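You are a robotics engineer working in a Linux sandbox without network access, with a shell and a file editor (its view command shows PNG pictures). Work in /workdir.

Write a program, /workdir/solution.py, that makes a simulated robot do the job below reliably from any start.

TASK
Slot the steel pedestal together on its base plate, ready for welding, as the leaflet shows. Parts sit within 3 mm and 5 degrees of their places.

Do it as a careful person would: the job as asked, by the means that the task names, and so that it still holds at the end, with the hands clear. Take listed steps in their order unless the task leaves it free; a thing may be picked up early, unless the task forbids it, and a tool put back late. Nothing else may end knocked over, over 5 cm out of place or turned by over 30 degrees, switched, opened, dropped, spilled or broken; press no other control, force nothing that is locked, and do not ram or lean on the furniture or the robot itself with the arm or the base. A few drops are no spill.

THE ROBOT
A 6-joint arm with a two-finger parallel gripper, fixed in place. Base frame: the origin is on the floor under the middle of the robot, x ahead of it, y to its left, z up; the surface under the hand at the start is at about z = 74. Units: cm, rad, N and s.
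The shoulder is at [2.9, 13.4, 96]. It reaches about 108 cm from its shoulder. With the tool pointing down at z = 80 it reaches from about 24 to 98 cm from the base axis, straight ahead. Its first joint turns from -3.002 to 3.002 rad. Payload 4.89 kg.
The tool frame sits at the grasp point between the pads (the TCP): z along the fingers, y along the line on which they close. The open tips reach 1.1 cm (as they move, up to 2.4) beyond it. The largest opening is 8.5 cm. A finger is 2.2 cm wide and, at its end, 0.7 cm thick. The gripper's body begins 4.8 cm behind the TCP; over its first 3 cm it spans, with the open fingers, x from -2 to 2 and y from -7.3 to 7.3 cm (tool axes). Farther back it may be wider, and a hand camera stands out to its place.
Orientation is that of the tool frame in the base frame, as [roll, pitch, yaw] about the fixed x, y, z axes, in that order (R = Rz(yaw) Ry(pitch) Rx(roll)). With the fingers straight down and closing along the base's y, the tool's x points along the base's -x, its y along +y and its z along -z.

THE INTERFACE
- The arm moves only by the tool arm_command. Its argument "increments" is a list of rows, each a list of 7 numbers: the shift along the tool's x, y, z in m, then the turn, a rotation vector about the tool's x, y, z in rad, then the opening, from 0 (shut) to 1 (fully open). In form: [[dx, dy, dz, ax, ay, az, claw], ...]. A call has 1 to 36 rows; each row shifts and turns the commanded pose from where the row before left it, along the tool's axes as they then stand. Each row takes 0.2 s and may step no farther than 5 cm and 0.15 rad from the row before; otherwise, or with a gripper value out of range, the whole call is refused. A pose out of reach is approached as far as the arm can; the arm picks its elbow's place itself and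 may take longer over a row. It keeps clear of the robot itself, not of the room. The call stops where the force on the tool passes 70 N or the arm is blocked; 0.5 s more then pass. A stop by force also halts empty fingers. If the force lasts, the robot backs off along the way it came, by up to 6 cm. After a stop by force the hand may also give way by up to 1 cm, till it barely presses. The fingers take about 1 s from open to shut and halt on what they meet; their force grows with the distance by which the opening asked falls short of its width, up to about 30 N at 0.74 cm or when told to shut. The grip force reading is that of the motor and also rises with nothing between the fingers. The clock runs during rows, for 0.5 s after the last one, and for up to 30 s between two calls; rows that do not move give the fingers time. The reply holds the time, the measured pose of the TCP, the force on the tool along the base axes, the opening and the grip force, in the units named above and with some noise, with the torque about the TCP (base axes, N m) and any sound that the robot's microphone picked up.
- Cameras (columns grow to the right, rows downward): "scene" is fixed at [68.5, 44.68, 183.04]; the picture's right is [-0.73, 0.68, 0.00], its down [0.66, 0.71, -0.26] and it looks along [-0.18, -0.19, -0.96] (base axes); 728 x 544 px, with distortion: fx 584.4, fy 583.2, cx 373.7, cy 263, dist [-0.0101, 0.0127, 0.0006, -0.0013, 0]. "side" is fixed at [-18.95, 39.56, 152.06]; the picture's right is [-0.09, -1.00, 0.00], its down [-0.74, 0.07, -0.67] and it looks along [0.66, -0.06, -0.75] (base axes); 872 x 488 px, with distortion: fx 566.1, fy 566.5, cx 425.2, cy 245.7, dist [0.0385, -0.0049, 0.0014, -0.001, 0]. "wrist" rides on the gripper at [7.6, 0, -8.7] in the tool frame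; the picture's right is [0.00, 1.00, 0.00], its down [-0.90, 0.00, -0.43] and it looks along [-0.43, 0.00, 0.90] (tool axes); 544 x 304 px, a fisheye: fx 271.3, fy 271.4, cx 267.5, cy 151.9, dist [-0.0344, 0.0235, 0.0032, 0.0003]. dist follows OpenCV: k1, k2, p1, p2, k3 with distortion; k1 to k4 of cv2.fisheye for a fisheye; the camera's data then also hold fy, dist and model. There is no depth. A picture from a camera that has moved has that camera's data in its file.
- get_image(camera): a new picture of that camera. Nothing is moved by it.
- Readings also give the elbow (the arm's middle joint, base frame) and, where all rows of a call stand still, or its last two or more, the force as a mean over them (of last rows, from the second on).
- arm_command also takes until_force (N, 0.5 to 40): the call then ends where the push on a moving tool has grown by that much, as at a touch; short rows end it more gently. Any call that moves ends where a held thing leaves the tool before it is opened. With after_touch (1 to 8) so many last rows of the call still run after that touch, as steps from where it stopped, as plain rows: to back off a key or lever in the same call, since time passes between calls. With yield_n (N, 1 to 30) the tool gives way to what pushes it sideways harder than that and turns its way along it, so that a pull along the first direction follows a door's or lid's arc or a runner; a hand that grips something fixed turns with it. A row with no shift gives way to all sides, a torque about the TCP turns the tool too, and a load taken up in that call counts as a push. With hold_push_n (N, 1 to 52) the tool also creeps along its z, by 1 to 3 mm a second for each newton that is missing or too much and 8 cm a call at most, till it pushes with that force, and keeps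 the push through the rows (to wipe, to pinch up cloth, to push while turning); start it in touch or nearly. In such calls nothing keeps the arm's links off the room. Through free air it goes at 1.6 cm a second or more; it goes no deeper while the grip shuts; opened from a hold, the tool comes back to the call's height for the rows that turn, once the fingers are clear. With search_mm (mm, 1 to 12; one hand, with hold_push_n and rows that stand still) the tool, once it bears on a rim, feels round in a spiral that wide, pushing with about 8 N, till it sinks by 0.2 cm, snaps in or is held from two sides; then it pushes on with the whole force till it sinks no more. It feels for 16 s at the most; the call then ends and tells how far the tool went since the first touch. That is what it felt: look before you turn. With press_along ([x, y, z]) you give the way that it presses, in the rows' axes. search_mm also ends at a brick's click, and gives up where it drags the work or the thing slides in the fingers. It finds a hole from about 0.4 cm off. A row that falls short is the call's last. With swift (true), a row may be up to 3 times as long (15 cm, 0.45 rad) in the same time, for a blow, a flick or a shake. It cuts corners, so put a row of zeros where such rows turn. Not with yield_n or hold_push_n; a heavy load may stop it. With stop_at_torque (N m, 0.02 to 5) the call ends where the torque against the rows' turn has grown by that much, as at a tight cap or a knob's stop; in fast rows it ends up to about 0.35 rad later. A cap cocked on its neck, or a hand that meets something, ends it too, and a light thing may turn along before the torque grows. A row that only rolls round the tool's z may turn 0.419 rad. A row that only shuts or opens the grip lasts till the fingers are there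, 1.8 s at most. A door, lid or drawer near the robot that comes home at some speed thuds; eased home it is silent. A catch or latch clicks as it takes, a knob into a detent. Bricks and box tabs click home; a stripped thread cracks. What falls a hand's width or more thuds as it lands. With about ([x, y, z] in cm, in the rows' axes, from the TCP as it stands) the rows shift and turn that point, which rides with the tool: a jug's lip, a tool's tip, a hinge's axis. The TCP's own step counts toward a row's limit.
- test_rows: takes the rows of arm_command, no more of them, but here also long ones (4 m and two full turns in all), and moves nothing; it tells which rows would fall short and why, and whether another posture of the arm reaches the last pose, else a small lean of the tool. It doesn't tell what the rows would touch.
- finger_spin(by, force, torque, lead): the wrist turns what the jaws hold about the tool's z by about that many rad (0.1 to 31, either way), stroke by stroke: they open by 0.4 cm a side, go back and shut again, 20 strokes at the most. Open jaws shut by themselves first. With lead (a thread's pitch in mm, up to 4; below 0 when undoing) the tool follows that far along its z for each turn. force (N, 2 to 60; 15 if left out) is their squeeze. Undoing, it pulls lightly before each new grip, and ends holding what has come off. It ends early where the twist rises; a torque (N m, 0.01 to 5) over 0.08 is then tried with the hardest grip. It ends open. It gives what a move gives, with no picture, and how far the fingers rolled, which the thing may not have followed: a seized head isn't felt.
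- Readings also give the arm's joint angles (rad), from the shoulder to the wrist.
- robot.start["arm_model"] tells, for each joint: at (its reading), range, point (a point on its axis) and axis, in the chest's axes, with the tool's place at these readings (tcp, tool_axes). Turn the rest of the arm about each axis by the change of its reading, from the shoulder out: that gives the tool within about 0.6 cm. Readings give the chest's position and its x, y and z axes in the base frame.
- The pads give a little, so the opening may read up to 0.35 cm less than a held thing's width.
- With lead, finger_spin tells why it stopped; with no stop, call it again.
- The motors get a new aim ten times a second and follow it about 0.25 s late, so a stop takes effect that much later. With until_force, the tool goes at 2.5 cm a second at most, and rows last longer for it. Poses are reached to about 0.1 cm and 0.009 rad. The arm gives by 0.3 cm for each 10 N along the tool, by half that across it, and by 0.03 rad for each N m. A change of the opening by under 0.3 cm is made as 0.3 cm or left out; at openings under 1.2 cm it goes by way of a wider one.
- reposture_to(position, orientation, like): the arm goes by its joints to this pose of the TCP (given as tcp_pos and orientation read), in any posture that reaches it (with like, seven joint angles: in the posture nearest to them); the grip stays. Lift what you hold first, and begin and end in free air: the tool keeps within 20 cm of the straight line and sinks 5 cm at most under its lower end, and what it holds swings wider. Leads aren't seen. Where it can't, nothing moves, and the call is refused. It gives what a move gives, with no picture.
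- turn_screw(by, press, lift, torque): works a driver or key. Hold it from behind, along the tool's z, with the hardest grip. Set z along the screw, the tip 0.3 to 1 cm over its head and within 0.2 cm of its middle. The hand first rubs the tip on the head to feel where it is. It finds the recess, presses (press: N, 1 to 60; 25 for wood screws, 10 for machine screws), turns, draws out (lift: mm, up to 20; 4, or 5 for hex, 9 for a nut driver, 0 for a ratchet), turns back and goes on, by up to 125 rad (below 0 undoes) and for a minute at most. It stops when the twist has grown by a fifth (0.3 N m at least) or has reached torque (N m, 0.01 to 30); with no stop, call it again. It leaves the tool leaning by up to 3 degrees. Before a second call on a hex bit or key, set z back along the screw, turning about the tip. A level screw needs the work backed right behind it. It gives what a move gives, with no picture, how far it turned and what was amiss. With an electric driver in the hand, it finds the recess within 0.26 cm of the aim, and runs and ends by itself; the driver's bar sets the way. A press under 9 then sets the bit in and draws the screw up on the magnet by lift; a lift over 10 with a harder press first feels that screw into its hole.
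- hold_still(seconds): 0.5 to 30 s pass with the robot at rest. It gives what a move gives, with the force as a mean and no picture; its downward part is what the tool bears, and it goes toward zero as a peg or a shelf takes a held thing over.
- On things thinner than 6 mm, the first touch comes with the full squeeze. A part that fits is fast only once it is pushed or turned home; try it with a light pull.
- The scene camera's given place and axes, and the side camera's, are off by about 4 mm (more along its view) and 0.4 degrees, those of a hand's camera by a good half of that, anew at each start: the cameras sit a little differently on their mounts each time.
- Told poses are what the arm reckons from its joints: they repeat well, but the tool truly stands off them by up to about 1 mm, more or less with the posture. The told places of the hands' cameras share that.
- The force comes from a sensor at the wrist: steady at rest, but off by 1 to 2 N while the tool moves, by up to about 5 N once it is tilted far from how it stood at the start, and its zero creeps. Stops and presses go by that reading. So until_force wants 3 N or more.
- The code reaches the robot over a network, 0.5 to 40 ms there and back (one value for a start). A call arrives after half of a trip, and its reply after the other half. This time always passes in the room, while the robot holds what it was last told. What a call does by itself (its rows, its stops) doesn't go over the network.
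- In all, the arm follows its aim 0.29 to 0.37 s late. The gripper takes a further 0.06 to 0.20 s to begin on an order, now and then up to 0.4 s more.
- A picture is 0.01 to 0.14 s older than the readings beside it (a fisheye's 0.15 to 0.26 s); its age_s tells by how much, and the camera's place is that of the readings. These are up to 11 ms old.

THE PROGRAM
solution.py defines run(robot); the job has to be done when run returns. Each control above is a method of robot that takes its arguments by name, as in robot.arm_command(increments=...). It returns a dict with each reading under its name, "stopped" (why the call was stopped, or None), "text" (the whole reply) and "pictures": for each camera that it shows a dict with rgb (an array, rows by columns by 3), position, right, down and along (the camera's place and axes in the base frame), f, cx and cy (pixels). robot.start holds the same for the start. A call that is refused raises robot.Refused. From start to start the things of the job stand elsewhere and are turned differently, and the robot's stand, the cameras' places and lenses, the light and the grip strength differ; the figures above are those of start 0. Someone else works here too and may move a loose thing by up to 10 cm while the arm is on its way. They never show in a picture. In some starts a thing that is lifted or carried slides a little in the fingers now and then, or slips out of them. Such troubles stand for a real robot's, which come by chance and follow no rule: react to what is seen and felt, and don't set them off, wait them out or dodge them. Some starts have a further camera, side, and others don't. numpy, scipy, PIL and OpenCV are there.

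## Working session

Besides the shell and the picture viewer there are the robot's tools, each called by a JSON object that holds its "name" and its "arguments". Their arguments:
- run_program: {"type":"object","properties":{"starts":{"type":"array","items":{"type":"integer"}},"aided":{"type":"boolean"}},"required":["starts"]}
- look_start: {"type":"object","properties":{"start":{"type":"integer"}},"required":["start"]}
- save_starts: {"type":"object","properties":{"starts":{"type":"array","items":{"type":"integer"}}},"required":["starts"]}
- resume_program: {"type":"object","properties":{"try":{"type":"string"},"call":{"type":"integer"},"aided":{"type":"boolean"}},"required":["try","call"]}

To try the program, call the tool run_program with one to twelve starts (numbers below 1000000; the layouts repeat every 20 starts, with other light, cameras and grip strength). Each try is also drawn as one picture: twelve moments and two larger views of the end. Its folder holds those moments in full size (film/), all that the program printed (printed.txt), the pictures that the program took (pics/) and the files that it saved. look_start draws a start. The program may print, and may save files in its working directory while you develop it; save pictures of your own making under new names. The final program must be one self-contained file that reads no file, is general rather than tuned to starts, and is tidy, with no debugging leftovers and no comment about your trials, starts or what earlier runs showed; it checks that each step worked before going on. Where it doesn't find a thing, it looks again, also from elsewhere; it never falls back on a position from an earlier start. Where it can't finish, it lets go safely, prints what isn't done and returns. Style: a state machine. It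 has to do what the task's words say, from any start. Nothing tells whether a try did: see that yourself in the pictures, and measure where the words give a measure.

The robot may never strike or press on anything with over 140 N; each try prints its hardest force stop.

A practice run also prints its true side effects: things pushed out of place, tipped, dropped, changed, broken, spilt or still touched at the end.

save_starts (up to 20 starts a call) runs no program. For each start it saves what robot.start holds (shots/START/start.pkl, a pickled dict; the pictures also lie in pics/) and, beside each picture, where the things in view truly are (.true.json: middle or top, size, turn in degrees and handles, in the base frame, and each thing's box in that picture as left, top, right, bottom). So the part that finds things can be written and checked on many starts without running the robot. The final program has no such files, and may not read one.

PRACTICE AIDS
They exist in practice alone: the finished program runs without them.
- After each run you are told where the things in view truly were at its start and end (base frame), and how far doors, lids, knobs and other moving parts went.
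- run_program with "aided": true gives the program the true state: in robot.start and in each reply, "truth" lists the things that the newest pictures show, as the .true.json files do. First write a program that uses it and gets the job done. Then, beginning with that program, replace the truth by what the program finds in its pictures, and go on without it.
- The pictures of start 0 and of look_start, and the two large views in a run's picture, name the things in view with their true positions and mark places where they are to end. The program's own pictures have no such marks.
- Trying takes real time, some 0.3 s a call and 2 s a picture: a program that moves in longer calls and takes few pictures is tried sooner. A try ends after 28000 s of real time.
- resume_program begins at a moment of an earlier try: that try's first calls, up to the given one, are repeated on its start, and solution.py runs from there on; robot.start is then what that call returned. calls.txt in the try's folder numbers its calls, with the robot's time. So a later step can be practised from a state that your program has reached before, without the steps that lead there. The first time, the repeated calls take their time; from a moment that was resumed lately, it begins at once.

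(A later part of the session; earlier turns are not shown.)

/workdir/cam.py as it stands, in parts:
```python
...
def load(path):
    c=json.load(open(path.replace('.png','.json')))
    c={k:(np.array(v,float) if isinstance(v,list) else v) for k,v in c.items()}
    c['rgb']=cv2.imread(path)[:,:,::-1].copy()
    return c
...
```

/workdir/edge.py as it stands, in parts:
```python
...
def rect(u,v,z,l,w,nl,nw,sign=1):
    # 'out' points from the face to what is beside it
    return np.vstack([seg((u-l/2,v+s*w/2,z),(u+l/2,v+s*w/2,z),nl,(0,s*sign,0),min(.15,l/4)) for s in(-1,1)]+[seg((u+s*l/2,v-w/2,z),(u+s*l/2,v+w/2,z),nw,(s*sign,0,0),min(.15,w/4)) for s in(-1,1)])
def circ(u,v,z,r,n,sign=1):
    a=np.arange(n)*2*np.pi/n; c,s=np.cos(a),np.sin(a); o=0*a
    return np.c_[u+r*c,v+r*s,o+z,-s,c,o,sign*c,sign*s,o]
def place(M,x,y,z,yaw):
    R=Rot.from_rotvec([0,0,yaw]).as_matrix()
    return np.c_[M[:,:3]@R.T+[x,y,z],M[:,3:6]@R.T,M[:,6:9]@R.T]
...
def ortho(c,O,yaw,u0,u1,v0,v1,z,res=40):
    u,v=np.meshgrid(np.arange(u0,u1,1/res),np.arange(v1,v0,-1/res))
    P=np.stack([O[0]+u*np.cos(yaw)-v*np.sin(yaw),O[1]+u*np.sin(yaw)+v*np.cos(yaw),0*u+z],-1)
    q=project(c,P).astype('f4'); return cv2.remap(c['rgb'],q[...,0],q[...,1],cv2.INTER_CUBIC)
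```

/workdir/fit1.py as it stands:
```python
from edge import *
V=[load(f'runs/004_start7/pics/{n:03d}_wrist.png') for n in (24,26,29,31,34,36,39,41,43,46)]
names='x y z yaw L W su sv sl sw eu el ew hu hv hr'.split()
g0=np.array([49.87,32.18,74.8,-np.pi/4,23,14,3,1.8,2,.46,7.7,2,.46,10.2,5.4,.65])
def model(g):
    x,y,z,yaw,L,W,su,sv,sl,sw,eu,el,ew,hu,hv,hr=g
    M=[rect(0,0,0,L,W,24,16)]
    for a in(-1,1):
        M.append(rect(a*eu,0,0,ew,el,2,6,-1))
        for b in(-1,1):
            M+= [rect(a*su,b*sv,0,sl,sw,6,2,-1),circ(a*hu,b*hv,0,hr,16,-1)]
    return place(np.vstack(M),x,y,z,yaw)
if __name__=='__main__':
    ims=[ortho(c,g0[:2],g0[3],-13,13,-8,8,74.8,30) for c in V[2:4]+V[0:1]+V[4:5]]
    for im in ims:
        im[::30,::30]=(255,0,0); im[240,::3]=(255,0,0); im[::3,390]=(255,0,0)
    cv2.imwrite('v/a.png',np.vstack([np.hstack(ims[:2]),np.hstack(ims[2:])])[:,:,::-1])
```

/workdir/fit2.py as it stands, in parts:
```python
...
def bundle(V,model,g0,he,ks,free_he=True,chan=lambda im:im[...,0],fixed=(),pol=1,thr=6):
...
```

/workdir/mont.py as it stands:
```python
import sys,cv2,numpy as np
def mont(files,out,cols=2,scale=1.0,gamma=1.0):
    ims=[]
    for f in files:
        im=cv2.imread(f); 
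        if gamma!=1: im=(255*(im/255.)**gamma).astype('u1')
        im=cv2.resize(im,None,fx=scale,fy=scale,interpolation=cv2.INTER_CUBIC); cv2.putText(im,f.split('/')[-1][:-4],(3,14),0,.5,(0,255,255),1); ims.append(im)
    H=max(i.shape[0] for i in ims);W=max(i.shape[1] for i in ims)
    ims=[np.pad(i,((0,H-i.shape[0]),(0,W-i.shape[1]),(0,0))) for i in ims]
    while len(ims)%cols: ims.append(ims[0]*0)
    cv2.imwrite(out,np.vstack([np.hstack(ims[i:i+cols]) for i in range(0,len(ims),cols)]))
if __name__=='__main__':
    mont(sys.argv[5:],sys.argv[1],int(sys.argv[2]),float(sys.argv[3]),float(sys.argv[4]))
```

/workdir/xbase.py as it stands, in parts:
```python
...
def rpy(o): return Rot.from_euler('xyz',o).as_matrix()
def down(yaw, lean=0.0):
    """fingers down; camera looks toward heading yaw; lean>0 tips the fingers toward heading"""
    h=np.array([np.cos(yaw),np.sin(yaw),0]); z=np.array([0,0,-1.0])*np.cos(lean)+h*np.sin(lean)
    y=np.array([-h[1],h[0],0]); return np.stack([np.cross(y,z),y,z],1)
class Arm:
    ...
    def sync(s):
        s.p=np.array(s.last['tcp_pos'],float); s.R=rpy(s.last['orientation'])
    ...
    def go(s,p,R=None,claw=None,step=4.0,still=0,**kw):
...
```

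```bash
cd /workdir; cat > fit3.py <<'E'
from fit2 import *
he=np.array([0.1699,-0.3489,1.1693,0.0014,0.001,0.0061])
he[:3]-=np.array([0,-.43,.9025])*(74.8-73.621)
print(he); np.save('he7.npy',he)
L=lambda ns:[load(f'runs/004_start7/pics/{n:03d}_wrist.png') for n in ns]
def top(g):
    x,y,z,yaw,L,W,su,sv,sl,sw,eu,el,ew,hu,hr=g
    M=[rect(0,0,0,L,W,24,8)]
    for a in(-1,1):
        M+=[rect(a*eu,0,0,ew,el,2,6,-1),circ(a*hu,0,0,hr,16,-1)]
        for b in(-1,1): M+= [rect(a*su,b*sv,0,sl,sw,6,2,-1)]
    return place(np.vstack(M),x,y,z,yaw)
if __name__=='__main__':
    V=L((50,52,55))
    ims=[ortho(fix(c,he),[62.6,3.9],-np.pi/4,-13,13,-6,10,76.9,30) for c in V[1:2]]
    ims+=[ortho(fix(c,he),[62.6,3.9],-np.pi/4,-13,13,6,22,75.5,30) for c in L([61])]
    ims+=[ortho(fix(c,he),[62.6,3.9],-np.pi/4,-70,-44,-6,10,75.5,30) for c in L([77])]
    ims+=[ortho(fix(c,he),[62.6,3.9],-np.pi/4,-70,-44,6,22,80.4,30) for c in L([74])]
    for im in ims:
        im[:]=255*(im/255.)**.7
        im[::30,::30]=(255,0,0); im[::3,390]=(255,0,0)
    cv2.imwrite('v/a.png',np.vstack([np.hstack(ims[:2]),np.hstack(ims[2:])])[:,:,::-1])
    g0=[62.6,3.9,76.9,-np.pi/4,17,5.6,2.75,2,1.65,.46,7.0,1.65,.44,2.75,.85]
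    g,_=bundle(V,top,g0,he,[6,4,3,2,1.5,1.5],False,chan=lambda im:im[...,2])
    print(dict(zip('x,y,z,yaw,L,W,su,sv,sl,sw,eu,el,ew,hu,hr'.split(','),g.round(3).tolist())))
E
python3 fit3.py
```

```text
[0.1699 0.1581 0.1053 0.0014 0.001  0.0061]
rms [0.22, 0.17, 0.16] [158, 192, 160]
{'x': 62.464, 'y': 3.794, 'z': 76.729, 'yaw': -0.787, 'L': 16.981, 'W': 5.594, 'su': 2.738, 'sv': 1.988, 'sl': 1.62, 'sw': 0.429, 'eu': 6.975, 'el': 1.638, 'ew': 0.426, 'hu': 2.737, 'hr': 0.869}
```

View /workdir/v/a.png

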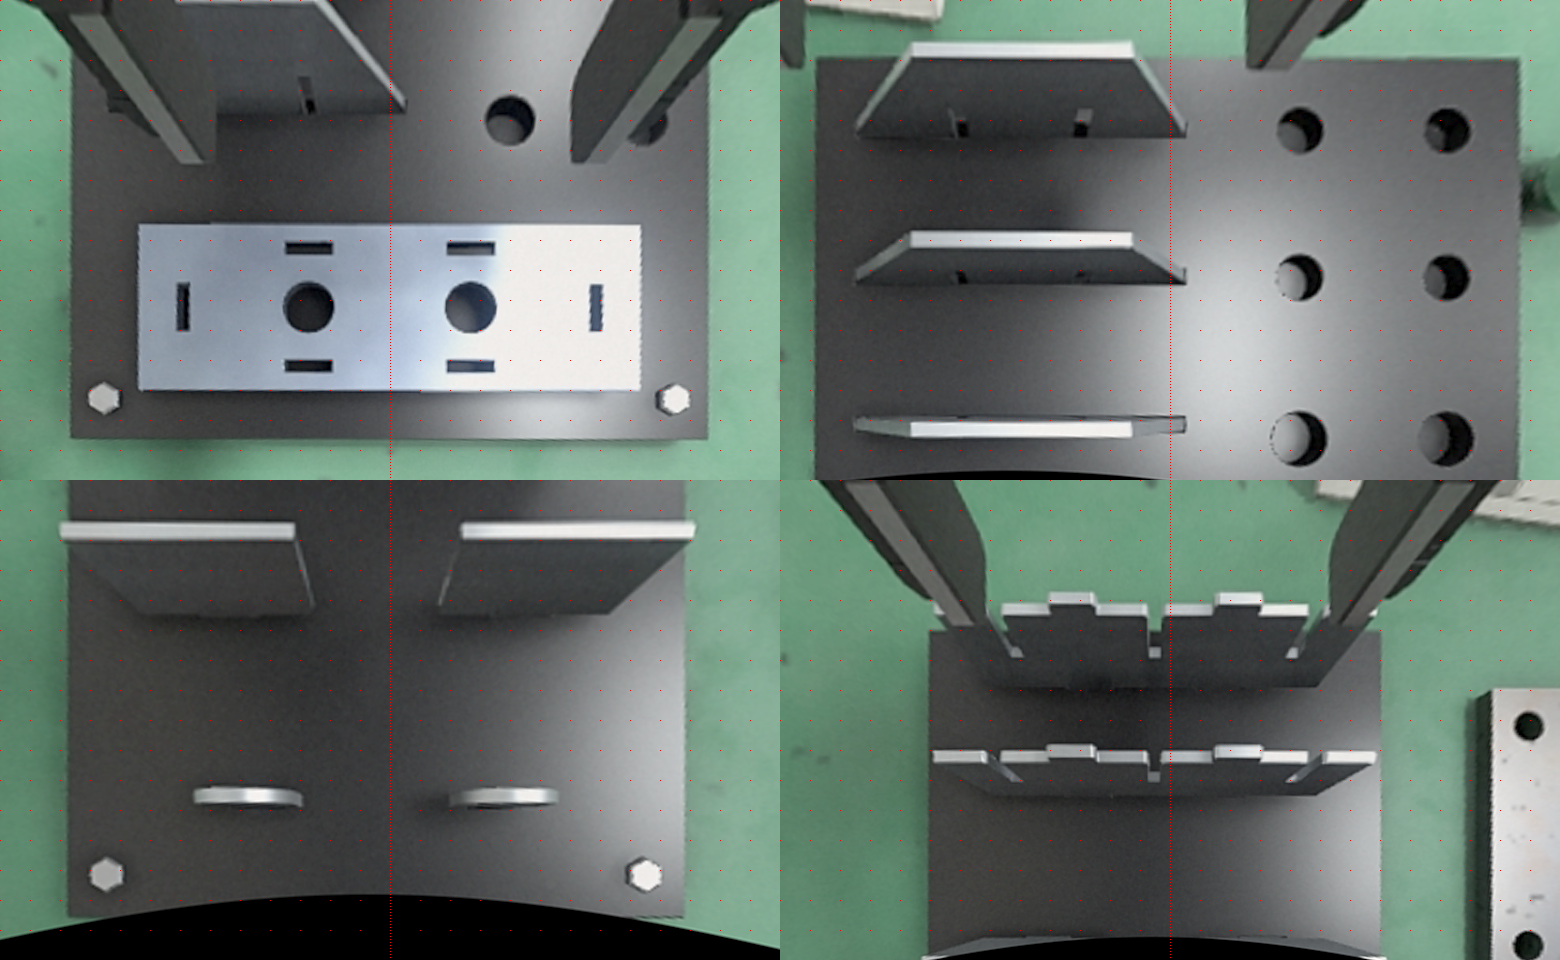

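```bash
cd /workdir; cat > fit4.py <<'E'
from fit3 import *
he[:3]+=np.array([0,-.43,.9025])*(75.0-74.8); print(he); np.save('he7.npy',he)
O=np.array([62.464,3.794]); yw=-0.7866
Rz=np.array([[np.cos(yw),-np.sin(yw)],[np.sin(yw),np.cos(yw)]])
Wp=lambda u,v: O+Rz@[u,v]
def show(names,g): print(dict(zip(names.split(','),g.round(3).tolist())),'uv',(Rz.T@(g[:2]-O)).round(3))
def web(g):
    x,y,z,yaw,L,T,ru,sw,tu,tl,th=g
    M=[]
    for s in(-1,1):
        for a,b,h in((sw/2,tu-tl/2,0),(tu-tl/2,tu+tl/2,th),(tu+tl/2,ru-sw/2,0),(ru+sw/2,L/2,0)):
            M.append(rect(s*(a+b)/2,0,h,b-a,T,5,2))
    return place(np.vstack(M),x,y,z,yaw)
def flat(g):
    x,y,z,yaw,L,T=g
    return place(rect(0,0,0,L,T,12,2),x,y,z,yaw)
def rack(g):
    x,y,z,yaw,L,W=g
    return place(rect(0,0,0,L,W,24,24),x,y,z,yaw)
gr=lambda im:im.mean(2)
if __name__=='__main__':
  print('base uv',Rz.T@(np.array([49.388,32.439])-O))
  for v in(13,18):
    g,_=bundle(L((69,74,79,77,82,72)) ,web,[*Wp(-57.5,v),80.4,yw,15,.4,5.5,.45,2.75,1.6,.5],he,[3,3,2,1.5,1.5],False,chan=gr,thr=12); show('x,y,z,yaw,L,T,ru,sw,tu,tl,th',g)
  for v in(8,13,18):
    g,_=bundle(L((59,61,64)) ,flat,[*Wp(-5,v),79.4,yw,5.5,.4],he,[3,3,2,1.5,1.5],False,chan=gr,thr=12); show('x,y,z,yaw,L,T',g)
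  for u in(-62.5,-52.5):
    g,_=bundle(L((69,72,77,79,82)) ,flat,[*Wp(u,6),80.4,yw,5.8,.4],he,[3,3,2,1.5,1.5],False,chan=gr,thr=12); show('x,y,z,yaw,L,T',g)
  ch=lambda im:(im[...,0]+im[...,2])/2-im[...,1]
  g,_=bundle(L((50,52,55,59,61,64)) ,rack,[*Wp(0,7.9),75.4,yw,23.5,25],he,[8,6,3,3,2,1.5,1.5],False,chan=ch,thr=6); show('x,y,z,yaw,L,T',g)
  g,_=bundle(L((69,72,74,77,79,82)) ,rack,[*Wp(-57.5,8.2),75.4,yw,20.6,25],he,[8,6,3,3,2,1.5,1.5],False,chan=ch,thr=6); show('x,y,z,yaw,L,T',g)
  def holes(g):
    x,y,z,yaw,u1,u2,v1,v2,v3,r1,r2,bu,bv,br=g
    M=[circ(u,v,0,r,16,-1) for u in(u1,u2) for v,r in((v1,r1),(v2,r2),(v3,r2))]+[circ(s*bu,bv,.3,br,12) for s in(-1,1)]
    return place(np.vstack(M),x,y,z,yaw)
  g,_=bundle(L((50,52,55,59,61,64)) ,holes,[*O,75.4,yw,4.5,9.5,7.5,13,18,.9,.75,9.8,-2.8,.55],he,[6,3,3,2,1.5,1.5],False,chan=gr,thr=6,fixed=(0,1,3)); show('x,y,z,yaw,u1,u2,v1,v2,v3,r1,r2,bu,bv,br',g)
E
python3 fit4.py
```

```text
[0.1699 0.1581 0.1053 0.0014 0.001  0.0061]
[0.1699 0.0721 0.2858 0.0014 0.001  0.0061]
base uv [-29.5144  10.9735]
rms [0.1, 0.62, 0.28, 0.22, 0.45, 0.15] [98, 108, 96, 87, 94, 93]
{'x': 31.016, 'y': 53.653, 'z': 79.935, 'yaw': -0.787, 'L': 15.071, 'T': 0.418, 'ru': 5.464, 'sw': 0.498, 'tu': 2.735, 'tl': 1.557, 'th': 0.544} uv [-57.509  12.95 ]
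rms [0.22, 0.48, 0.12, 0.19, 0.25, 0.15] [93, 74, 83, 98, 111, 111]
{'x': 34.573, 'y': 57.193, 'z': 79.899, 'yaw': -0.788, 'L': 15.106, 'T': 0.397, 'ru': 5.472, 'sw': 0.504, 'tu': 2.756, 'tl': 1.526, 'th': 0.554} uv [-57.502  17.968]
rms [0.31, 0.09, 0.25] [26, 28, 28]
{'x': 64.629, 'y': 13.011, 'z': 79.023, 'yaw': -0.785, 'L': 5.779, 'T': 0.39} uv [-4.996  8.042]
rms [0.45, 0.08, 0.34] [28, 28, 28]
{'x': 68.138, 'y': 16.508, 'z': 79.045, 'yaw': -0.79, 'L': 5.784, 'T': 0.408} uv [-4.994 12.996]
rms [0.2, 0.07, 0.22] [28, 28, 28]
{'x': 71.666, 'y': 20.031, 'z': 78.983, 'yaw': -0.79, 'L': 5.784, 'T': 0.376} uv [-4.996 17.982]
rms [0.13, 0.44, 0.13, 0.19, 0.22] [20, 18, 28, 12, 28]
{'x': 22.543, 'y': 52.217, 'z': 79.94, 'yaw': -0.787, 'L': 5.799, 'T': 0.401} uv [-62.475   5.937]
rms [0.24, 0.27, 0.2, 0.09, 0.59] [12, 28, 28, 20, 18]
{'x': 29.595, 'y': 45.161, 'z': 79.957, 'yaw': -0.782, 'L': 5.808, 'T': 0.394} uv [-52.5     5.946]
rms [0.27, 0.15, 0.17, 0.13, 0.17, 0.12] [43, 44, 42, 52, 37, 47]
{'x': 68.114, 'y': 9.446, 'z': 74.955, 'yaw': -0.787, 'L': 23.954, 'T': 24.943} uv [-0.011  7.992]
rms [0.13, 0.2, 0.17, 0.2, 0.19, 0.24] [52, 35, 29, 27, 52, 35]
{'x': 27.472, 'y': 50.091, 'z': 74.963, 'yaw': -0.785, 'L': 20.981, 'T': 24.964} uv [-57.49    7.924]
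rms [0.24, 0.24, 0.21, 0.24, 0.22, 0.35] [76, 72, 66, 108, 96, 12]
{'x': 62.464, 'y': 3.794, 'z': 74.934, 'yaw': -0.787, 'u1': 4.51, 'u2': 9.498, 'v1': 7.513, 'v2': 13.012, 'v3': 18.009, 'r1': 0.939, 'r2': 0.782, 'bu': 10.543, 'bv': -3.011, 'br': 0.531} uv [ 0. -0.]
```

```bash
cd /workdir; python3 -c "
import numpy as np; np.save('he7.npy',np.array([0.1699,0.2441,-0.0752,0.0014,0.001,0.0061]))"
cat xbase.py > solution.py; cat >> solution.py <<'E'
def run(robot):
    A=Arm(robot)
    O=np.array([49.388,32.439]); yw=-0.7866; U=np.array([[np.cos(yw),np.sin(yw)],[-np.sin(yw),np.cos(yw)]])
    W=lambda u,v,z: np.r_[O+np.array([u,v])@U,z]
    def uv(L): p=np.array(L['tcp_pos']); return np.round(np.r_[U@(p[:2]-O),p[2]],2)
    def settle(p,R):
        A.go(p,R,still=1)
        for i in range(3):
            e=p-np.array(A.last['tcp_pos']); r=Rot.from_matrix(R@rpy(A.last['orientation']).T)
            if np.abs(e[:2]).max()<.04 and r.magnitude()<.005: break
            A.go(A.p+e*[1,1,0],(r if r.magnitude()>.005 else Rot.identity()).as_matrix()@A.R,still=1)
        print('settled',uv(A.last))
    pic=lambda c='wrist': robot.get_image(camera=c)
    R=down(yw)
    A.go(W(-10,-3,90),R,claw=0)
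    A.go(W(0,0,79),R,still=2); pic()
    L=A.go(W(0,0,76),R,until_force=5,step=.25); print(L['text'])
    L=robot.hold_still(seconds=.5); print(L['tcp_pos'],L['contact_force'])
    A.go(W(0,0,90),R,claw=.25)
    A.go(W(-28,1.98,90),R)
    settle(W(-28,1.98,84),R); pic()
    A.go(A.p+[0,0,-4.4],until_force=8,step=1); pic()
    A.go(A.p,claw=0,still=2); pic()
    A.go(A.p+[0,0,2],step=.5,still=2); pic()
    A.go(A.p+[0,0,8],still=2); pic(); pic('side'); pic('scene')
    A.go(W(0,2,90),R)
    settle(W(0,2,81),R); pic(); pic('side')
    L=A.go(A.p+[0,0,-2.2],until_force=6,step=.15); print(L['text']); pic()
    L=robot.arm_command(increments=[[0]*7]*3,hold_push_n=10,search_mm=2); print(L['text'],uv(L)); pic()
    A.last=L; A.sync()
    A.go(A.p,claw=.25,still=3); A.go(A.p+[0,0,6],still=2); pic()
E
```

```text
(no output)
```

{"name": "run_program", "arguments": {"starts": [7]}}

```text
start 7: the program ran to its end; ended at 38 s after 30 calls; force stops 0; side effects: none; picture: runs/007_start7/film.png
truly, at the start (base frame, cm): long web middle [34.6, 57.3, 77.7], turned -45.0 degrees; long web middle [31.1, 53.7, 77.7], turned -45.0 degrees; cross rib middle [71.8, 20.2, 76.9], turned -45.0 degrees; cross rib middle [68.2, 16.6, 76.9], turned -45.0 degrees; cross rib middle [64.7, 13.1, 76.9], turned -45.0 degrees; end plate middle [22.6, 52.3, 77.4], turned -45.0 degrees; end plate middle [29.7, 45.3, 77.4], turned -45.0 degrees; slotted top plate middle [62.6, 3.9, 76.6], turned -45.0 degrees; wide bush middle [84.6, 5.2, 75.2], turned 136.0 degrees; wide bush middle [37.3, 24.4, 75.2], turned -55.0 degrees; lifting lug middle [18.7, 47.0, 76.8], turned -45.0 degrees; lifting lug middle [24.4, 41.4, 76.8], turned -45.0 degrees; corner boss middle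 [84.7, 22.1, 75.2], turned -147.0 degrees; corner boss middle [88.7, 0.0, 75.2], turned 146.0 degrees; corner boss middle [46.4, 11.8, 75.2], turned -7.0 degrees; corner boss middle [46.0, 20.3, 75.2], turned -55.0 degrees
truly, at the end (base frame, cm): long web middle [34.6, 57.3, 77.7], turned -45.0 degrees; long web middle [50.9, 34.0, 77.3], turned -45.0 degrees; cross rib middle [71.8, 20.2, 76.9], turned -45.0 degrees; cross rib middle [68.2, 16.6, 76.9], turned -45.0 degrees; cross rib middle [64.7, 13.1, 76.9], turned -45.0 degrees; end plate middle [22.6, 52.3, 77.4], turned -45.0 degrees; end plate middle [29.7, 45.3, 77.4], turned -45.0 degrees; slotted top plate middle [62.6, 3.9, 76.6], turned -45.0 degrees; wide bush middle [84.6, 5.2, 75.2], turned 136.0 degrees; wide bush middle [37.3, 24.4, 75.2], turned -55.0 degrees; lifting lug middle [18.7, 47.0, 76.8], turned -45.0 degrees; lifting lug middle [24.4, 41.4, 76.8], turned -45.0 degrees; corner boss middle [84.7, 22.1, 75.2], turned -147.0 degrees; corner boss middle [88.7, 0.0, 75.2], turned 146.0 degrees; corner boss middle [46.4, 11.8, 75.2], turned -7.0 degrees; corner boss middle [46.0, 20.3, 75.2], turned -55.0 degrees
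.38 27.0 None []
go [50.8  33.85 81.  ] -> [50.81, 33.86, 80.97] rot [-0.0018 -0.001   0.    ] F [-0.3, -0.2, -2.0] M [0.04, -0.04, 0.0] w 0.38 26.7 None []
settled [-0.    2.01 80.97]
go [50.8  33.85 78.8 ] -> [50.85, 33.92, 79.2] rot [-0.0018 -0.001   0.001 ] F [0.2, 0.1, -2.1] M [0.07, -0.03, 0.01] w 0.38 27.2 stopped in row 15: the force on the tool changed by as much as was asked; the commanded pose now lies on the row's line, as far along as the tool got []
clock: 28.2
tcp_pos: [50.85, 33.92, 79.2]
orientation: [-3.141, 0.002, 2.356]
contact_force: [0.2, 0.1, -2.1]
moment: [0.07, -0.03, 0.01]
width: 0.38
grip_force: 27.2
joint angles: [0.408, 0.482, 0.0, 1.97, 2.454, 1.573, 1.194]
elbow: [23.8, 8.39, 133.7]
joints allow a turn about the tool's z of: [1.745, -4.189]
chest position: [-0.01, 0.0, 96.0]
chest axes: [[1.0, 0.0, 0.0], [0.0, 1.0, 0.0], [0.0, 0.0, 1.0]]
stopped in row 15: the force on the tool changed by as much as was asked; the commanded pose now lies on the row's line, as far along as the tool got
clock: 28.2
tcp_pos: [50.85, 33.92, 79.2]
orientation: [-3.141, 0.002, 2.356]
contact_force: [0.2, 0.1, -2.1]
moment: [0.07, -0.03, 0.01]
width: 0.38
grip_force: 27.2
joint angles: [0.408, 0.482, 0.0, 1.97, 2.454, 1.573, 1.194]
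elbow: [23.8, 8.39, 133.7]
joints allow a turn about the tool's z of: [1.745, -4.189]
chest position: [-0.01, 0.0, 96.0]
chest axes: [[1.0, 0.0, 0.0], [0.0, 1.0, 0.0], [0.0, 0.0, 1.0]]
stopped in row 15: the force on the tool changed by as much as was asked; the commanded pose now lies on the row's line, as far along as the tool got
clock: 35.2
tcp_pos: [50.84, 34.05, 79.19]
orientation: [-3.137, 0.007, 2.361]
contact_force: [0.3, 0.5, -2.6]
mean force: [-1.09, 0.7, 5.76]
moment: [0.06, -0.09, -0.04]
width: 0.38
grip_force: 26.8
joint angles: [0.414, 0.483, 0.0, 1.965, 2.449, 1.58, 1.192]
elbow: [23.78, 8.58, 133.59]
joints allow a turn about the tool's z of: [1.745, -4.189]
the tool went since the first touch: [-0.01, 0.11, 0.0]
chest position: [0.0, 0.01, 96.0]
chest axes: [[1.0, 0.0001, -0.0001], [-0.0001, 1.0, -0.0001], [0.0001, 0.0001, 1.0]]
stopped in row 3: it sank and bears again, or is held from two sides; the commanded pose is now the measured one [-0.12  2.17 79.19]
go [50.84 34.05 79.19] -> [50.84, 34.04, 79.19] rot [0. 0. 0.] F [-0.5, 0.0, 0.2] M [0.0, -0.07, -0.01] w 2.08 0.0 None []
go [50.84 34.05 85.19] -> [50.87, 34.03, 85.18] rot [0. 0. 0.] F [-0.5, 0.1, -0.2] M [-0.02, -0.09, -0.02] w 2.08 0.0 None []
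```

```bash
cd /workdir; grep -v -e '^chest' -e '^elbow' -e '^joint' runs/007_start7/printed.txt;  python3 mont.py v/a.png 3 1.0 0.7 $(ls runs/007_start7/pics/*wrist.png | tail -n +2)
```

```text
go [40.2 37.4 90. ] -> [40.13, 37.41, 89.98] rot [ 0.0003 -0.0003 -0.001 ] F [0.2, -0.5, -0.2] M [0.07, 0.01, 0.0] w 0.0 23.9 None []
go [49.39 32.44 79.  ] -> [49.34, 32.41, 79.0] rot [ 0.0025  0.0003 -0.001 ] F [-0.5, 0.2, 0.2] M [-0.04, -0.06, 0.0] w 0.0 24.6 None []
go [49.39 32.44 76.  ] -> [49.33, 32.42, 77.37] rot [ 0.0025  0.0003 -0.001 ] F [0.1, -0.1, 0.8] M [-0.04, 0.04, -0.01] w 0.0 24.5 stopped in row 9: the force on the tool changed by as much as was asked; the commanded pose now lies on the row's line, as far along as the tool got []
clock: 7.6
tcp_pos: [49.33, 32.42, 77.37]
orientation: [3.14, -0.002, 2.354]
contact_force: [0.1, -0.1, 0.8]
moment: [-0.04, 0.04, -0.01]
width: 0.0
grip_force: 24.5
stopped in row 9: the force on the tool changed by as much as was asked; the commanded pose now lies on the row's line, as far along as the tool got
clock: 7.6
tcp_pos: [49.33, 32.42, 77.37]
orientation: [3.14, -0.002, 2.354]
contact_force: [0.1, -0.1, 0.8]
moment: [-0.04, 0.04, -0.01]
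width: 0.0
grip_force: 24.5
stopped in row 9: the force on the tool changed by as much as was asked; the commanded pose now lies on the row's line, as far along as the tool got
[49.33, 32.42, 77.37] [0.3, 0.2, 0.3]
go [49.39 32.44 90.  ] -> [49.35, 32.43, 90.01] rot [ 0.0011 -0.0011 -0.001 ] F [-0.1, 0.2, -0.6] M [-0.03, -0.02, -0.02] w 2.08 0.1 None []
go [31.01 53.66 90.  ] -> [30.95, 53.67, 89.9] rot [ 0.0011 -0.0011 -0.001 ] F [0.3, 0.0, 0.1] M [-0.01, 0.01, -0.01] w 2.08 0.1 None []
go [31.01 53.66 84.  ] -> [30.99, 53.69, 83.93] rot [ 0.0011 -0.0011 -0.001 ] F [-0.6, -0.3, 0.5] M [0.05, -0.1, -0.01] w 2.08 0.0 None []
settled [-28.04   1.98  83.93]
go [31.01 53.66 79.6 ] -> [30.96, 53.69, 79.57] rot [ 0.0011 -0.0011 -0.001 ] F [-0.4, 0.4, 0.2] M [-0.05, -0.09, 0.02] w 2.08 0.0 None []
go [31.01 53.66 79.6 ] -> [30.98, 53.71, 79.59] rot [ 0.004  -0.0011  0.001 ] F [0.2, 1.0, 1.1] M [-0.13, -0.24, 0.03] w 0.38 27.3 None []
go [31.01 53.66 81.6 ] -> [31.01, 53.65, 81.56] rot [ 0.0011 -0.0011  0.    ] F [-0.6, -0.1, -3.2] M [0.0, -0.11, -0.02] w 0.38 27.3 None []
go [31.01 53.66 89.6 ] -> [30.98, 53.66, 89.57] rot [ 0.0011 -0.0011  0.    ] F [-0.4, -0.1, -2.9] M [0.01, -0.06, -0.03] w 0.38 27.2 None []
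go [50.8  33.85 90.  ] -> [50.86, 33.85, 90.04] rot [-0.0018 -0.001   0.    ] F [-0.2, -0.3, -2.4] M [0.05, -0.06, -0.01] w 0.38 27.0 None []
go [50.8  33.85 81.  ] -> [50.81, 33.86, 80.97] rot [-0.0018 -0.001   0.    ] F [-0.3, -0.2, -2.0] M [0.04, -0.04, 0.0] w 0.38 26.7 None []
settled [-0.    2.01 80.97]
go [50.8  33.85 78.8 ] -> [50.85, 33.92, 79.2] rot [-0.0018 -0.001   0.001 ] F [0.2, 0.1, -2.1] M [0.07, -0.03, 0.01] w 0.38 27.2 stopped in row 15: the force on the tool changed by as much as was asked; the commanded pose now lies on the row's line, as far along as the tool got []
clock: 28.2
tcp_pos: [50.85, 33.92, 79.2]
orientation: [-3.141, 0.002, 2.356]
contact_force: [0.2, 0.1, -2.1]
moment: [0.07, -0.03, 0.01]
width: 0.38
grip_force: 27.2
stopped in row 15: the force on the tool changed by as much as was asked; the commanded pose now lies on the row's line, as far along as the tool got
clock: 28.2
tcp_pos: [50.85, 33.92, 79.2]
orientation: [-3.141, 0.002, 2.356]
contact_force: [0.2, 0.1, -2.1]
moment: [0.07, -0.03, 0.01]
width: 0.38
grip_force: 27.2
stopped in row 15: the force on the tool changed by as much as was asked; the commanded pose now lies on the row's line, as far along as the tool got
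clock: 35.2
tcp_pos: [50.84, 34.05, 79.19]
orientation: [-3.137, 0.007, 2.361]
contact_force: [0.3, 0.5, -2.6]
mean force: [-1.09, 0.7, 5.76]
moment: [0.06, -0.09, -0.04]
width: 0.38
grip_force: 26.8
the tool went since the first touch: [-0.01, 0.11, 0.0]
stopped in row 3: it sank and bears again, or is held from two sides; the commanded pose is now the measured one [-0.12  2.17 79.19]
go [50.84 34.05 79.19] -> [50.84, 34.04, 79.19] rot [0. 0. 0.] F [-0.5, 0.0, 0.2] M [0.0, -0.07, -0.01] w 2.08 0.0 None []
go [50.84 34.05 85.19] -> [50.87, 34.03, 85.18] rot [0. 0. 0.] F [-0.5, 0.1, -0.2] M [-0.02, -0.09, -0.02] w 2.08 0.0 None []
```

View /workdir/v/a.png

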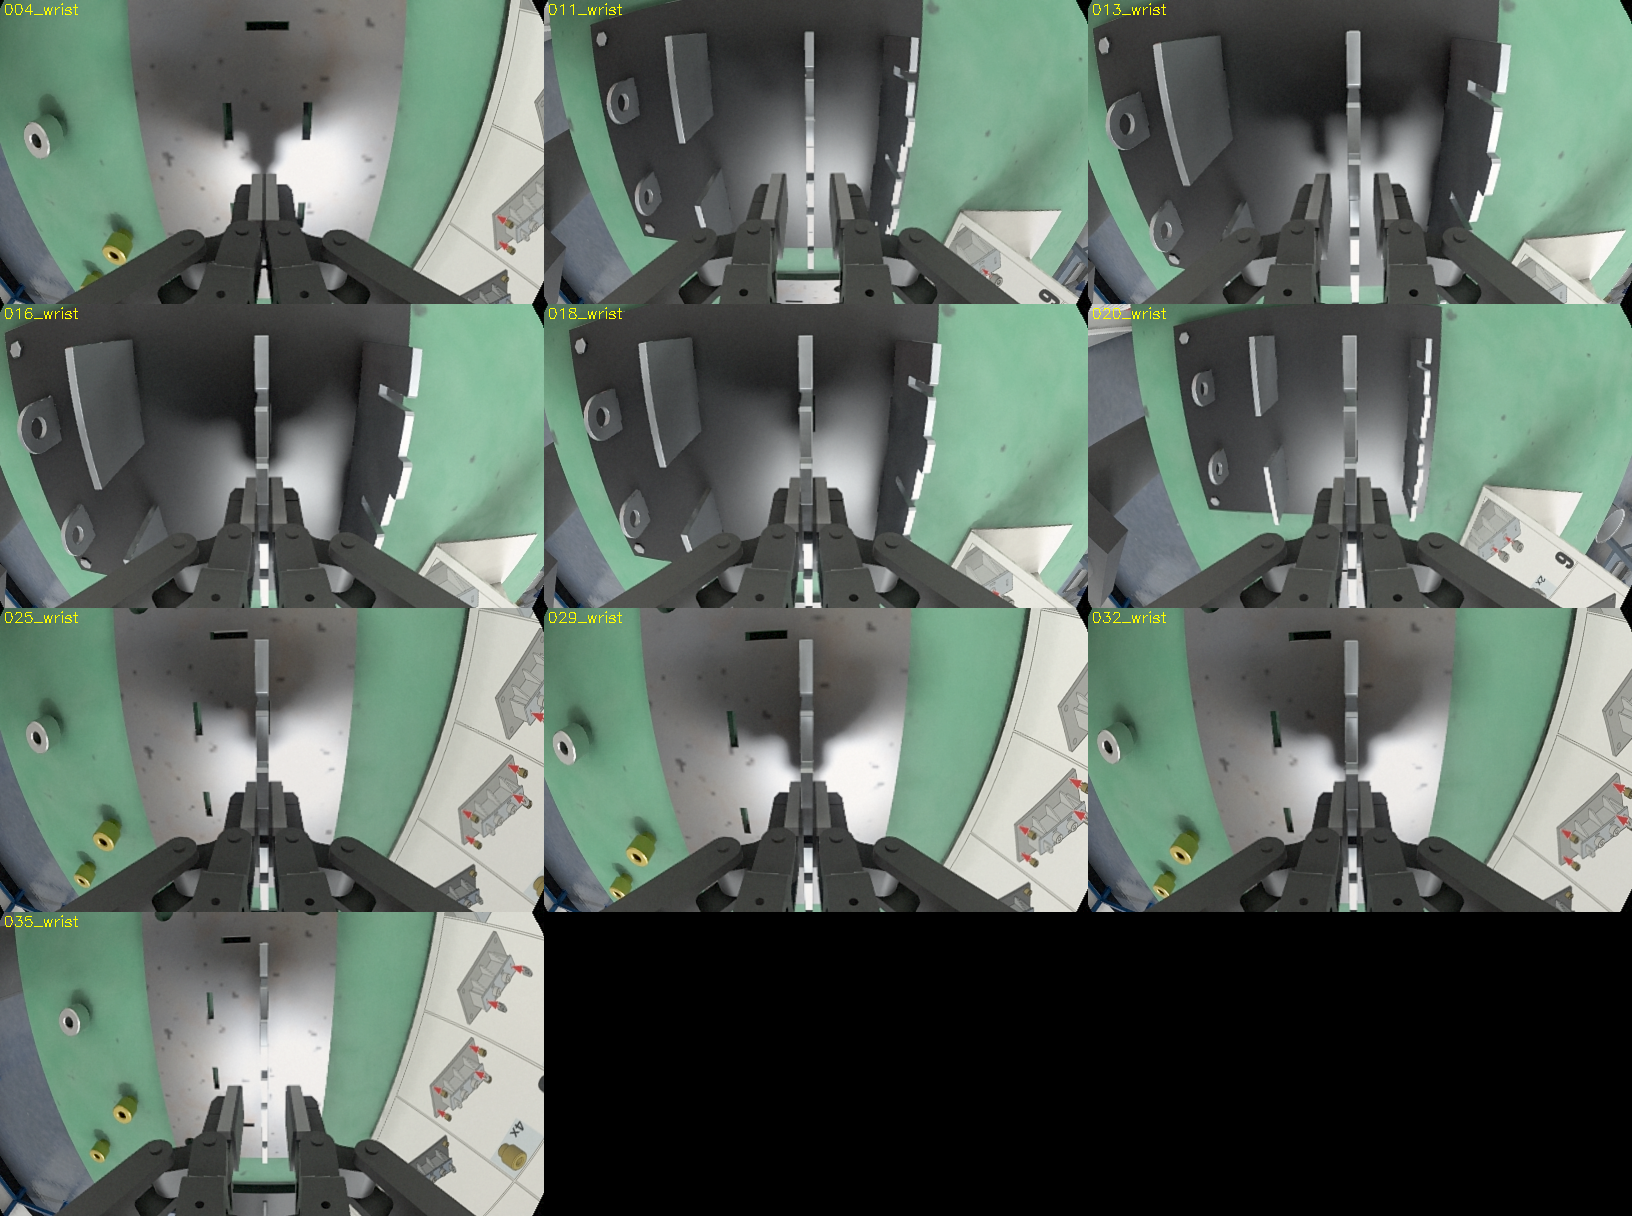

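```bash
cd /workdir; cat xbase.py > solution.py; cat >> solution.py <<'E'
def run(robot):
    import builtins
    A=Arm(robot)
    O=np.array([49.388,32.439]); yw=-0.7866; U=np.array([[np.cos(yw),np.sin(yw)],[-np.sin(yw),np.cos(yw)]])
    W=lambda u,v,z: np.r_[O+np.array([u,v])@U,z]
    def uv(L): p=np.array(L['tcp_pos']); return np.round(np.r_[U@(p[:2]-O),p[2]],2)
    def settle(p,R):
        A.go(p,R,still=1)
        for i in range(3):
            e=p-np.array(A.last['tcp_pos']); r=Rot.from_matrix(R@rpy(A.last['orientation']).T)
            if np.abs(e[:2]).max()<.04 and r.magnitude()<.006: break
            A.go(A.p+e*[1,1,0],(r if r.magnitude()>.006 else Rot.identity()).as_matrix()@A.R,still=1)
        print('# settled',uv(A.last),i)
    pic=lambda c='wrist': robot.get_image(camera=c)
    def over(u,v,R,claw=None):
        A.go(np.r_[A.p[:2],93]); A.go(W(u,v,93),R,claw=claw)
    def pick(u,v,z,h,op):
        R=down(yw+np.radians(h)); over(u,v,R,op)
        settle(W(u,v,z+4.5),R); pic()
        A.go(np.r_[A.p[:2],z],until_force=8,step=1)
        A.go(A.p,claw=0,still=2); pic(); print('# gripped',uv(A.last),A.last['width'])
        A.go(A.p+[0,0,2],step=.5)
    def put(u,v,z,h,op,travel):
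        R=down(yw+np.radians(h)); over(u,v,R); pic()
        settle(W(u,v,z+travel+.7),R); pic()
        L=A.go(np.r_[A.p[:2],z-.4],until_force=6,step=.25); print('# touched',uv(L),'wanted',u,v,z,L['contact_force'],L['moment'])
        for i in range(3):
            if L['tcp_pos'][2]<z+.12: break
            L=robot.arm_command(increments=[[0]*7]*3,hold_push_n=10,search_mm=2); print('# search',L['stopped'],uv(L),L['orientation'],L.get('mean force'),L['clock']); pic()
            A.last=L; A.sync()
        A.go(A.p,claw=op,still=3); A.go(A.p+[0,0,5],still=2); pic()
    for v0,v in ((1.98,2),(7,-2)):
        pick(-28,v0,79.6,0,.2); put(0,v,79.2,0,.17,.9)
    for v0,u in ((-2.96,0),(2,-5.5),(7,5.5)):
        pick(24.5,v0,78.6,0,.2); put(u,0,79.2,90,.17,5)
    for u0,u in ((-23,7.75),(-33,-7.75)):
        pick(u0,-5.03,79.6,0,.2); put(u,0,79.2,90,.15,5.1)
    pick(29.51+1.5,-10.97,77.8,0,.85); put(1.5,0,81.4,0,.8,.5)
    T=lambda x,y: U@(np.array([x,y])-.1-O)
    for xy,u in (((37.3,24.4),-2.75),((84.6,5.2),2.75)):
        pick(*T(*xy),77.3,0,.5); A.go(A.p-[0,0,2]); A.go(A.p,claw=.5,still=3); p=uv(A.last); pick(p[0],p[1],77.3,90,.5); put(u,0,82.9,90,.42,.9)
    for u0,u in ((-24,7),(-32,-7)):
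        pick(u0,-11.53,78.1,0,.2); put(u,0,83.2,90,.17,.5)
    for xy,u,v in (((46.4,11.8),10.3,-5.2),((46,20.3),-10.3,-5.2),((88.7,0),10.3,5.2),((84.7,22.1),-10.3,5.2)):
        pick(*T(*xy),77.5,0,.45); A.go(A.p-[0,0,2]); A.go(A.p,claw=.45,still=3); p=uv(A.last); pick(p[0],p[1],77.5,90,.45); put(u,v,77.6,90,.36,.9)
    over(0,0,down(yw+np.pi/2),1); pic(); pic('side')
E
```

```text
(no output)
```

{"name": "run_program", "arguments": {"starts": [7]}}

```text
start 7: the program ran to its end; ended at 531 s after 403 calls; force stops 0; side effects: none; picture: runs/008_start7/film.png
truly, at the start (base frame, cm): long web middle [34.6, 57.3, 77.7], turned -45.0 degrees; long web middle [31.1, 53.7, 77.7], turned -45.0 degrees; cross rib middle [71.8, 20.2, 76.9], turned -45.0 degrees; cross rib middle [68.2, 16.6, 76.9], turned -45.0 degrees; cross rib middle [64.7, 13.1, 76.9], turned -45.0 degrees; end plate middle [22.6, 52.3, 77.4], turned -45.0 degrees; end plate middle [29.7, 45.3, 77.4], turned -45.0 degrees; slotted top plate middle [62.6, 3.9, 76.6], turned -45.0 degrees; wide bush middle [84.6, 5.2, 75.2], turned 136.0 degrees; wide bush middle [37.3, 24.4, 75.2], turned -55.0 degrees; lifting lug middle [18.7, 47.0, 76.8], turned -45.0 degrees; lifting lug middle [24.4, 41.4, 76.8], turned -45.0 degrees; corner boss middle [84.7, 22.1, 75.2], turned -147.0 degrees; corner boss middle [88.7, 0.0, 75.2], turned 146.0 degrees; corner boss middle [46.4, 11.8, 75.2], turned -7.0 degrees; corner boss middle [46.0, 20.3, 75.2], turned -55.0 degrees
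truly, at the end (base frame, cm): long web middle [48.1, 31.1, 77.3], turned -45.0 degrees; long web middle [50.9, 33.9, 77.3], turned -45.0 degrees; cross rib middle [53.3, 28.6, 77.5], turned 45.0 degrees; cross rib middle [45.6, 36.4, 77.5], turned 45.0 degrees; cross rib middle [49.5, 32.5, 77.5], turned 45.0 degrees; end plate middle [44.0, 38.1, 77.0], turned 45.0 degrees; end plate middle [55.0, 27.0, 77.0], turned 45.0 degrees; slotted top plate middle [49.5, 32.5, 80.2], turned -45.0 degrees; wide bush middle [51.4, 30.5, 80.8], turned 137.0 degrees; wide bush middle [47.5, 34.5, 80.8], turned -54.0 degrees; lifting lug middle [44.5, 37.5, 81.9], turned 45.0 degrees; lifting lug middle [54.4, 27.5, 81.9], turned 45.0 degrees; corner boss middle [45.8, 43.5, 75.3], turned -147.0 degrees; corner boss middle [60.4, 28.9, 75.3], turned 146.0 degrees; corner boss middle [53.1, 21.6, 75.3], turned -8.0 degrees; corner boss middle [38.5, 36.1, 75.3], turned -54.0 degrees
rot [ 0.0032 -0.001  -0.0006] F [-0.7, -0.1, 0.3] M [0.01, -0.12, 0.0] w 3.87 0.1 None []
# settled [32.28 17.51 81.87] 1
go [84.62 21.94 77.5 ] -> [84.61, 21.97, 77.41] rot [ 0.0032 -0.001  -0.0006] F [-0.5, -0.2, 0.2] M [0.03, -0.09, 0.02] w 3.87 0.1 None []
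go [84.62 21.94 77.5 ] -> [84.61, 21.97, 77.41] rot [ 0.0032 -0.001  -0.0006] F [-0.3, -0.4, 0.2] M [0.05, -0.05, 0.03] w 1.98 29.9 None []
# gripped [32.29 17.54 77.41] 1.98
go [84.62 21.94 79.5 ] -> [84.61, 21.96, 79.43] rot [ 0.0032 -0.001  -0.0006] F [-0.1, -0.3, -1.5] M [0.04, -0.02, -0.01] w 1.98 30.5 None []
go [84.62 21.94 93.  ] -> [84.61, 21.97, 92.94] rot [-0.0003  0.0025 -0.0006] F [-0.5, 0.1, -1.3] M [0.0, -0.06, -0.02] w 1.98 29.9 None []
go [45.79 43.4  93.  ] -> [45.69, 43.4, 92.84] rot [-0.0011  0.0017 -0.0006] F [-0.5, 0.2, -0.1] M [-0.02, -0.09, -0.01] w 1.98 29.6 None []
go [45.79 43.4  79.2 ] -> [45.78, 43.38, 79.04] rot [-0.0003  0.0025 -0.0006] F [-0.7, 0.5, -0.2] M [-0.09, -0.12, 0.01] w 1.98 30.1 None []
# settled [-10.29   5.17  79.04] 0
go [45.79 43.4  77.2 ] -> [45.8, 43.43, 77.52] rot [-0.0003  0.0025 -0.0006] F [0.5, 0.2, 1.1] M [0.03, -0.04, -0.01] w 1.98 29.6 stopped in row 9: the force on the tool changed by as much as was asked; the commanded pose now lies on the row's line, as far along as the tool got []
clock: 525.5
tcp_pos: [45.8, 43.43, 77.52]
orientation: [3.14, -0.002, -2.358]
contact_force: [0.5, 0.2, 1.1]
moment: [0.03, -0.04, -0.01]
width: 1.98
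grip_force: 29.6
joint angles: [0.599, 0.559, 0.0, 1.895, 2.452, 1.571, -0.183]
elbow: [24.19, 13.3, 131.98]
joints allow a turn about the tool's z of: [3.142, -2.793]
chest position: [-0.01, 0.0, 96.0]
chest axes: [[1.0, 0.0, 0.0], [0.0, 1.0, 0.0], [0.0, 0.0, 1.0]]
stopped in row 9: the force on the tool changed by as much as was asked; the commanded pose now lies on the row's line, as far along as the tool got
# touched [-10.32   5.22  77.52] wanted -10.3 5.2 77.6 [0.5, 0.2, 1.1] [0.03, -0.04, -0.01]
go [45.8  43.43 77.52] -> [45.8, 43.43, 77.53] rot [0. 0. 0.] F [-0.2, -0.1, 0.6] M [0.03, -0.05, 0.0] w 3.07 0.0 None []
go [45.8  43.43 82.52] -> [45.72, 43.4, 82.5] rot [0. 0. 0.] F [-0.5, -0.1, -1.0] M [0.01, -0.09, -0.02] w 3.07 0.0 None []
go [45.8  43.43 93.  ] -> [45.72, 43.4, 92.98] rot [ 0.0006 -0.0023  0.    ] F [-0.3, -0.6, -0.2] M [0.08, -0.05, 0.01] w 3.07 0.1 None []
go [49.39 32.44 93.  ] -> [49.3, 32.37, 93.03] rot [-0.0025 -0.0025 -0.0006] F [-0.5, 0.4, -0.4] M [-0.06, -0.08, 0.01] w 8.51 0.1 None []
```

```bash
cd /workdir; grep '^#' runs/008_start7/printed.txt | cut -c1-200
```

```text
# settled [-27.99   1.93  84.14] 2
# gripped [-28.     2.    79.65] 0.38
# settled [8.000e-02 1.990e+00 8.085e+01] 2
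# touched [4.00e-02 1.94e+00 8.02e+01] wanted 0 2 79.2 [0.1, -0.5, -2.2] [0.07, -0.01, 0.0]
# search stopped in row 3: it sank and bears again, or is held from two sides; the commanded pose is now the measured one [-6.000e-02  2.050e+00  7.928e+01] [3.133, 0.002, 2.352] [-0.21, -0.58, 4.77] 
# settled [-28.02   7.01  84.07] 2
# gripped [-28.02   7.04  79.58] 0.38
# settled [-3.000e-02 -1.990e+00  8.075e+01] 1
# touched [-7.000e-02 -1.950e+00  7.918e+01] wanted 0 -2 79.2 [0.9, 0.2, -2.1] [0.07, -0.01, 0.01]
# settled [24.43 -3.03 83.  ] 2
# gripped [24.49 -2.97 78.57] 0.38
# settled [ 0.000e+00 -3.000e-02  8.486e+01] 2
# touched [2.000e-02 5.000e-02 7.915e+01] wanted 0 0 79.2 [-0.8, -0.1, 0.9] [0.02, -0.1, -0.01]
# settled [24.44  2.   83.06] 2
# gripped [24.49  2.05 78.57] 0.38
# settled [-5.490e+00 -1.000e-02  8.491e+01] 0
# touched [-5.49  0.   79.19] wanted -5.5 0 79.2 [-0.4, 0.2, 0.3] [-0.01, -0.07, -0.01]
# settled [24.49  7.03 83.17] 2
# gripped [24.46  7.05 78.63] 0.38
# settled [ 5.55  0.   84.94] 2
# touched [5.510e+00 6.000e-02 7.923e+01] wanted 5.5 0 79.2 [-0.7, 0.3, 0.1] [0.0, -0.15, 0.0]
# settled [-22.97  -5.    83.98] 1
# gripped [-22.95  -4.98  79.49] 0.38
# settled [ 7.770e+00 -2.000e-02  8.495e+01] 0
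# touched [ 7.760e+00 -2.000e-02  8.001e+01] wanted 7.75 0 79.2 [-0.9, 0.4, 0.1] [-0.05, -0.16, -0.01]
# search stopped in row 3: it sank and bears again, or is held from two sides; the commanded pose is now the measured one [ 7.8   0.13 79.09] [3.138, 0.002, -2.36] [-1.2, 0.15, 6.14] 177.1
# settled [-33.01  -5.07  83.99] 0
# gripped [-33.02  -4.99  79.52] 0.38
# settled [-7.800e+00  7.000e-02  8.496e+01] 2
# touched [-7.8   0.11 79.13] wanted -7.75 0 79.2 [-0.2, 0.3, 0.3] [-0.04, -0.04, -0.01]
# settled [ 31.01 -11.02  82.24] 0
# gripped [ 31.02 -11.    77.79] 5.6
# settled [1.540e+00 3.000e-02 8.249e+01] 2
# touched [1.570e+00 6.000e-02 8.138e+01] wanted 1.5 0 81.4 [-0.4, 0.0, -1.8] [-0.06, -0.11, -0.03]
# settled [ -2.87 -14.38  81.82] 0
# gripped [ -2.9  -14.41  77.36] 2.5
# settled [ -2.94 -14.41  81.86] 1
# gripped [ -2.87 -14.44  77.33] 2.5
# settled [-2.770e+00  3.000e-02  8.454e+01] 1
# touched [-2.750e+00  8.000e-02  8.295e+01] wanted -2.75 0 82.9 [0.0, -0.3, 0.9] [0.03, -0.02, -0.01]
# settled [44.12  5.57 81.92] 1
# gripped [44.13  5.53 77.39] 2.5
# settled [44.13  5.46 81.91] 2
# gripped [44.08  5.51 77.39] 2.5
# settled [ 2.77e+00 -1.00e-02  8.45e+01] 0
# touched [ 2.770e+00 -2.000e-02  8.294e+01] wanted 2.75 0 82.9 [0.4, 0.2, 1.0] [-0.02, 0.01, -0.01]
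# settled [-24.01 -11.59  82.54] 2
# gripped [-23.94 -11.49  78.07] 0.38
# settled [ 6.980e+00 -4.000e-02  8.438e+01] 2
# touched [ 7.   -0.   83.14] wanted 7 0 83.2 [0.0, 0.3, 0.6] [0.01, -0.12, -0.01]
# settled [-32.01 -11.5   82.55] 2
# gripped [-32.01 -11.47  78.08] 0.38
# settled [-7.060e+00 -2.000e-02  8.429e+01] 2
# touched [-6.980e+00  4.000e-02  8.317e+01] wanted -7 0 83.2 [0.0, -0.2, 0.7] [0.03, -0.1, 0.01]
# settled [ 12.54 -16.83  82.  ] 1
# gripped [ 12.49 -16.78  77.52] 1.98
# settled [ 12.51 -16.76  81.94] 0
# gripped [ 12.5  -16.82  77.48] 1.98
# settled [10.26 -5.2  79.1 ] 0
# touched [10.3  -5.13 77.59] wanted 10.3 -5.2 77.6 [0.6, -0.1, 1.3] [0.06, -0.04, 0.01]
# settled [  6.19 -11.09  81.98] 1
# gripped [  6.18 -11.13  77.51] 1.95
# settled [  6.24 -11.1   81.94] 2
# gripped [  6.22 -11.13  77.48] 1.95
# settled [-10.3   -5.25  79.14] 2
# touched [-10.29  -5.17  77.57] wanted -10.3 -5.2 77.6 [-0.1, 0.2, 1.2] [0.03, -0.09, 0.02]
# settled [50.72  4.81 81.91] 2
# gripped [50.73  4.84 77.44] 1.95
# settled [50.74  4.8  81.88] 1
# gripped [50.69  4.79 77.42] 1.95
# settled [10.29  5.19 79.12] 1
# touched [10.32  5.26 77.49] wanted 10.3 5.2 77.6 [-0.3, 0.1, 0.7] [0.02, -0.11, 0.0]
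# settled [32.27 17.56 81.91] 0
# gripped [32.27 17.56 77.46] 1.98
# settled [32.28 17.51 81.87] 1
# gripped [32.29 17.54 77.41] 1.98
# settled [-10.29   5.17  79.04] 0
# touched [-10.32   5.22  77.52] wanted -10.3 5.2 77.6 [0.5, 0.2, 1.1] [0.03, -0.04, -0.01]
```

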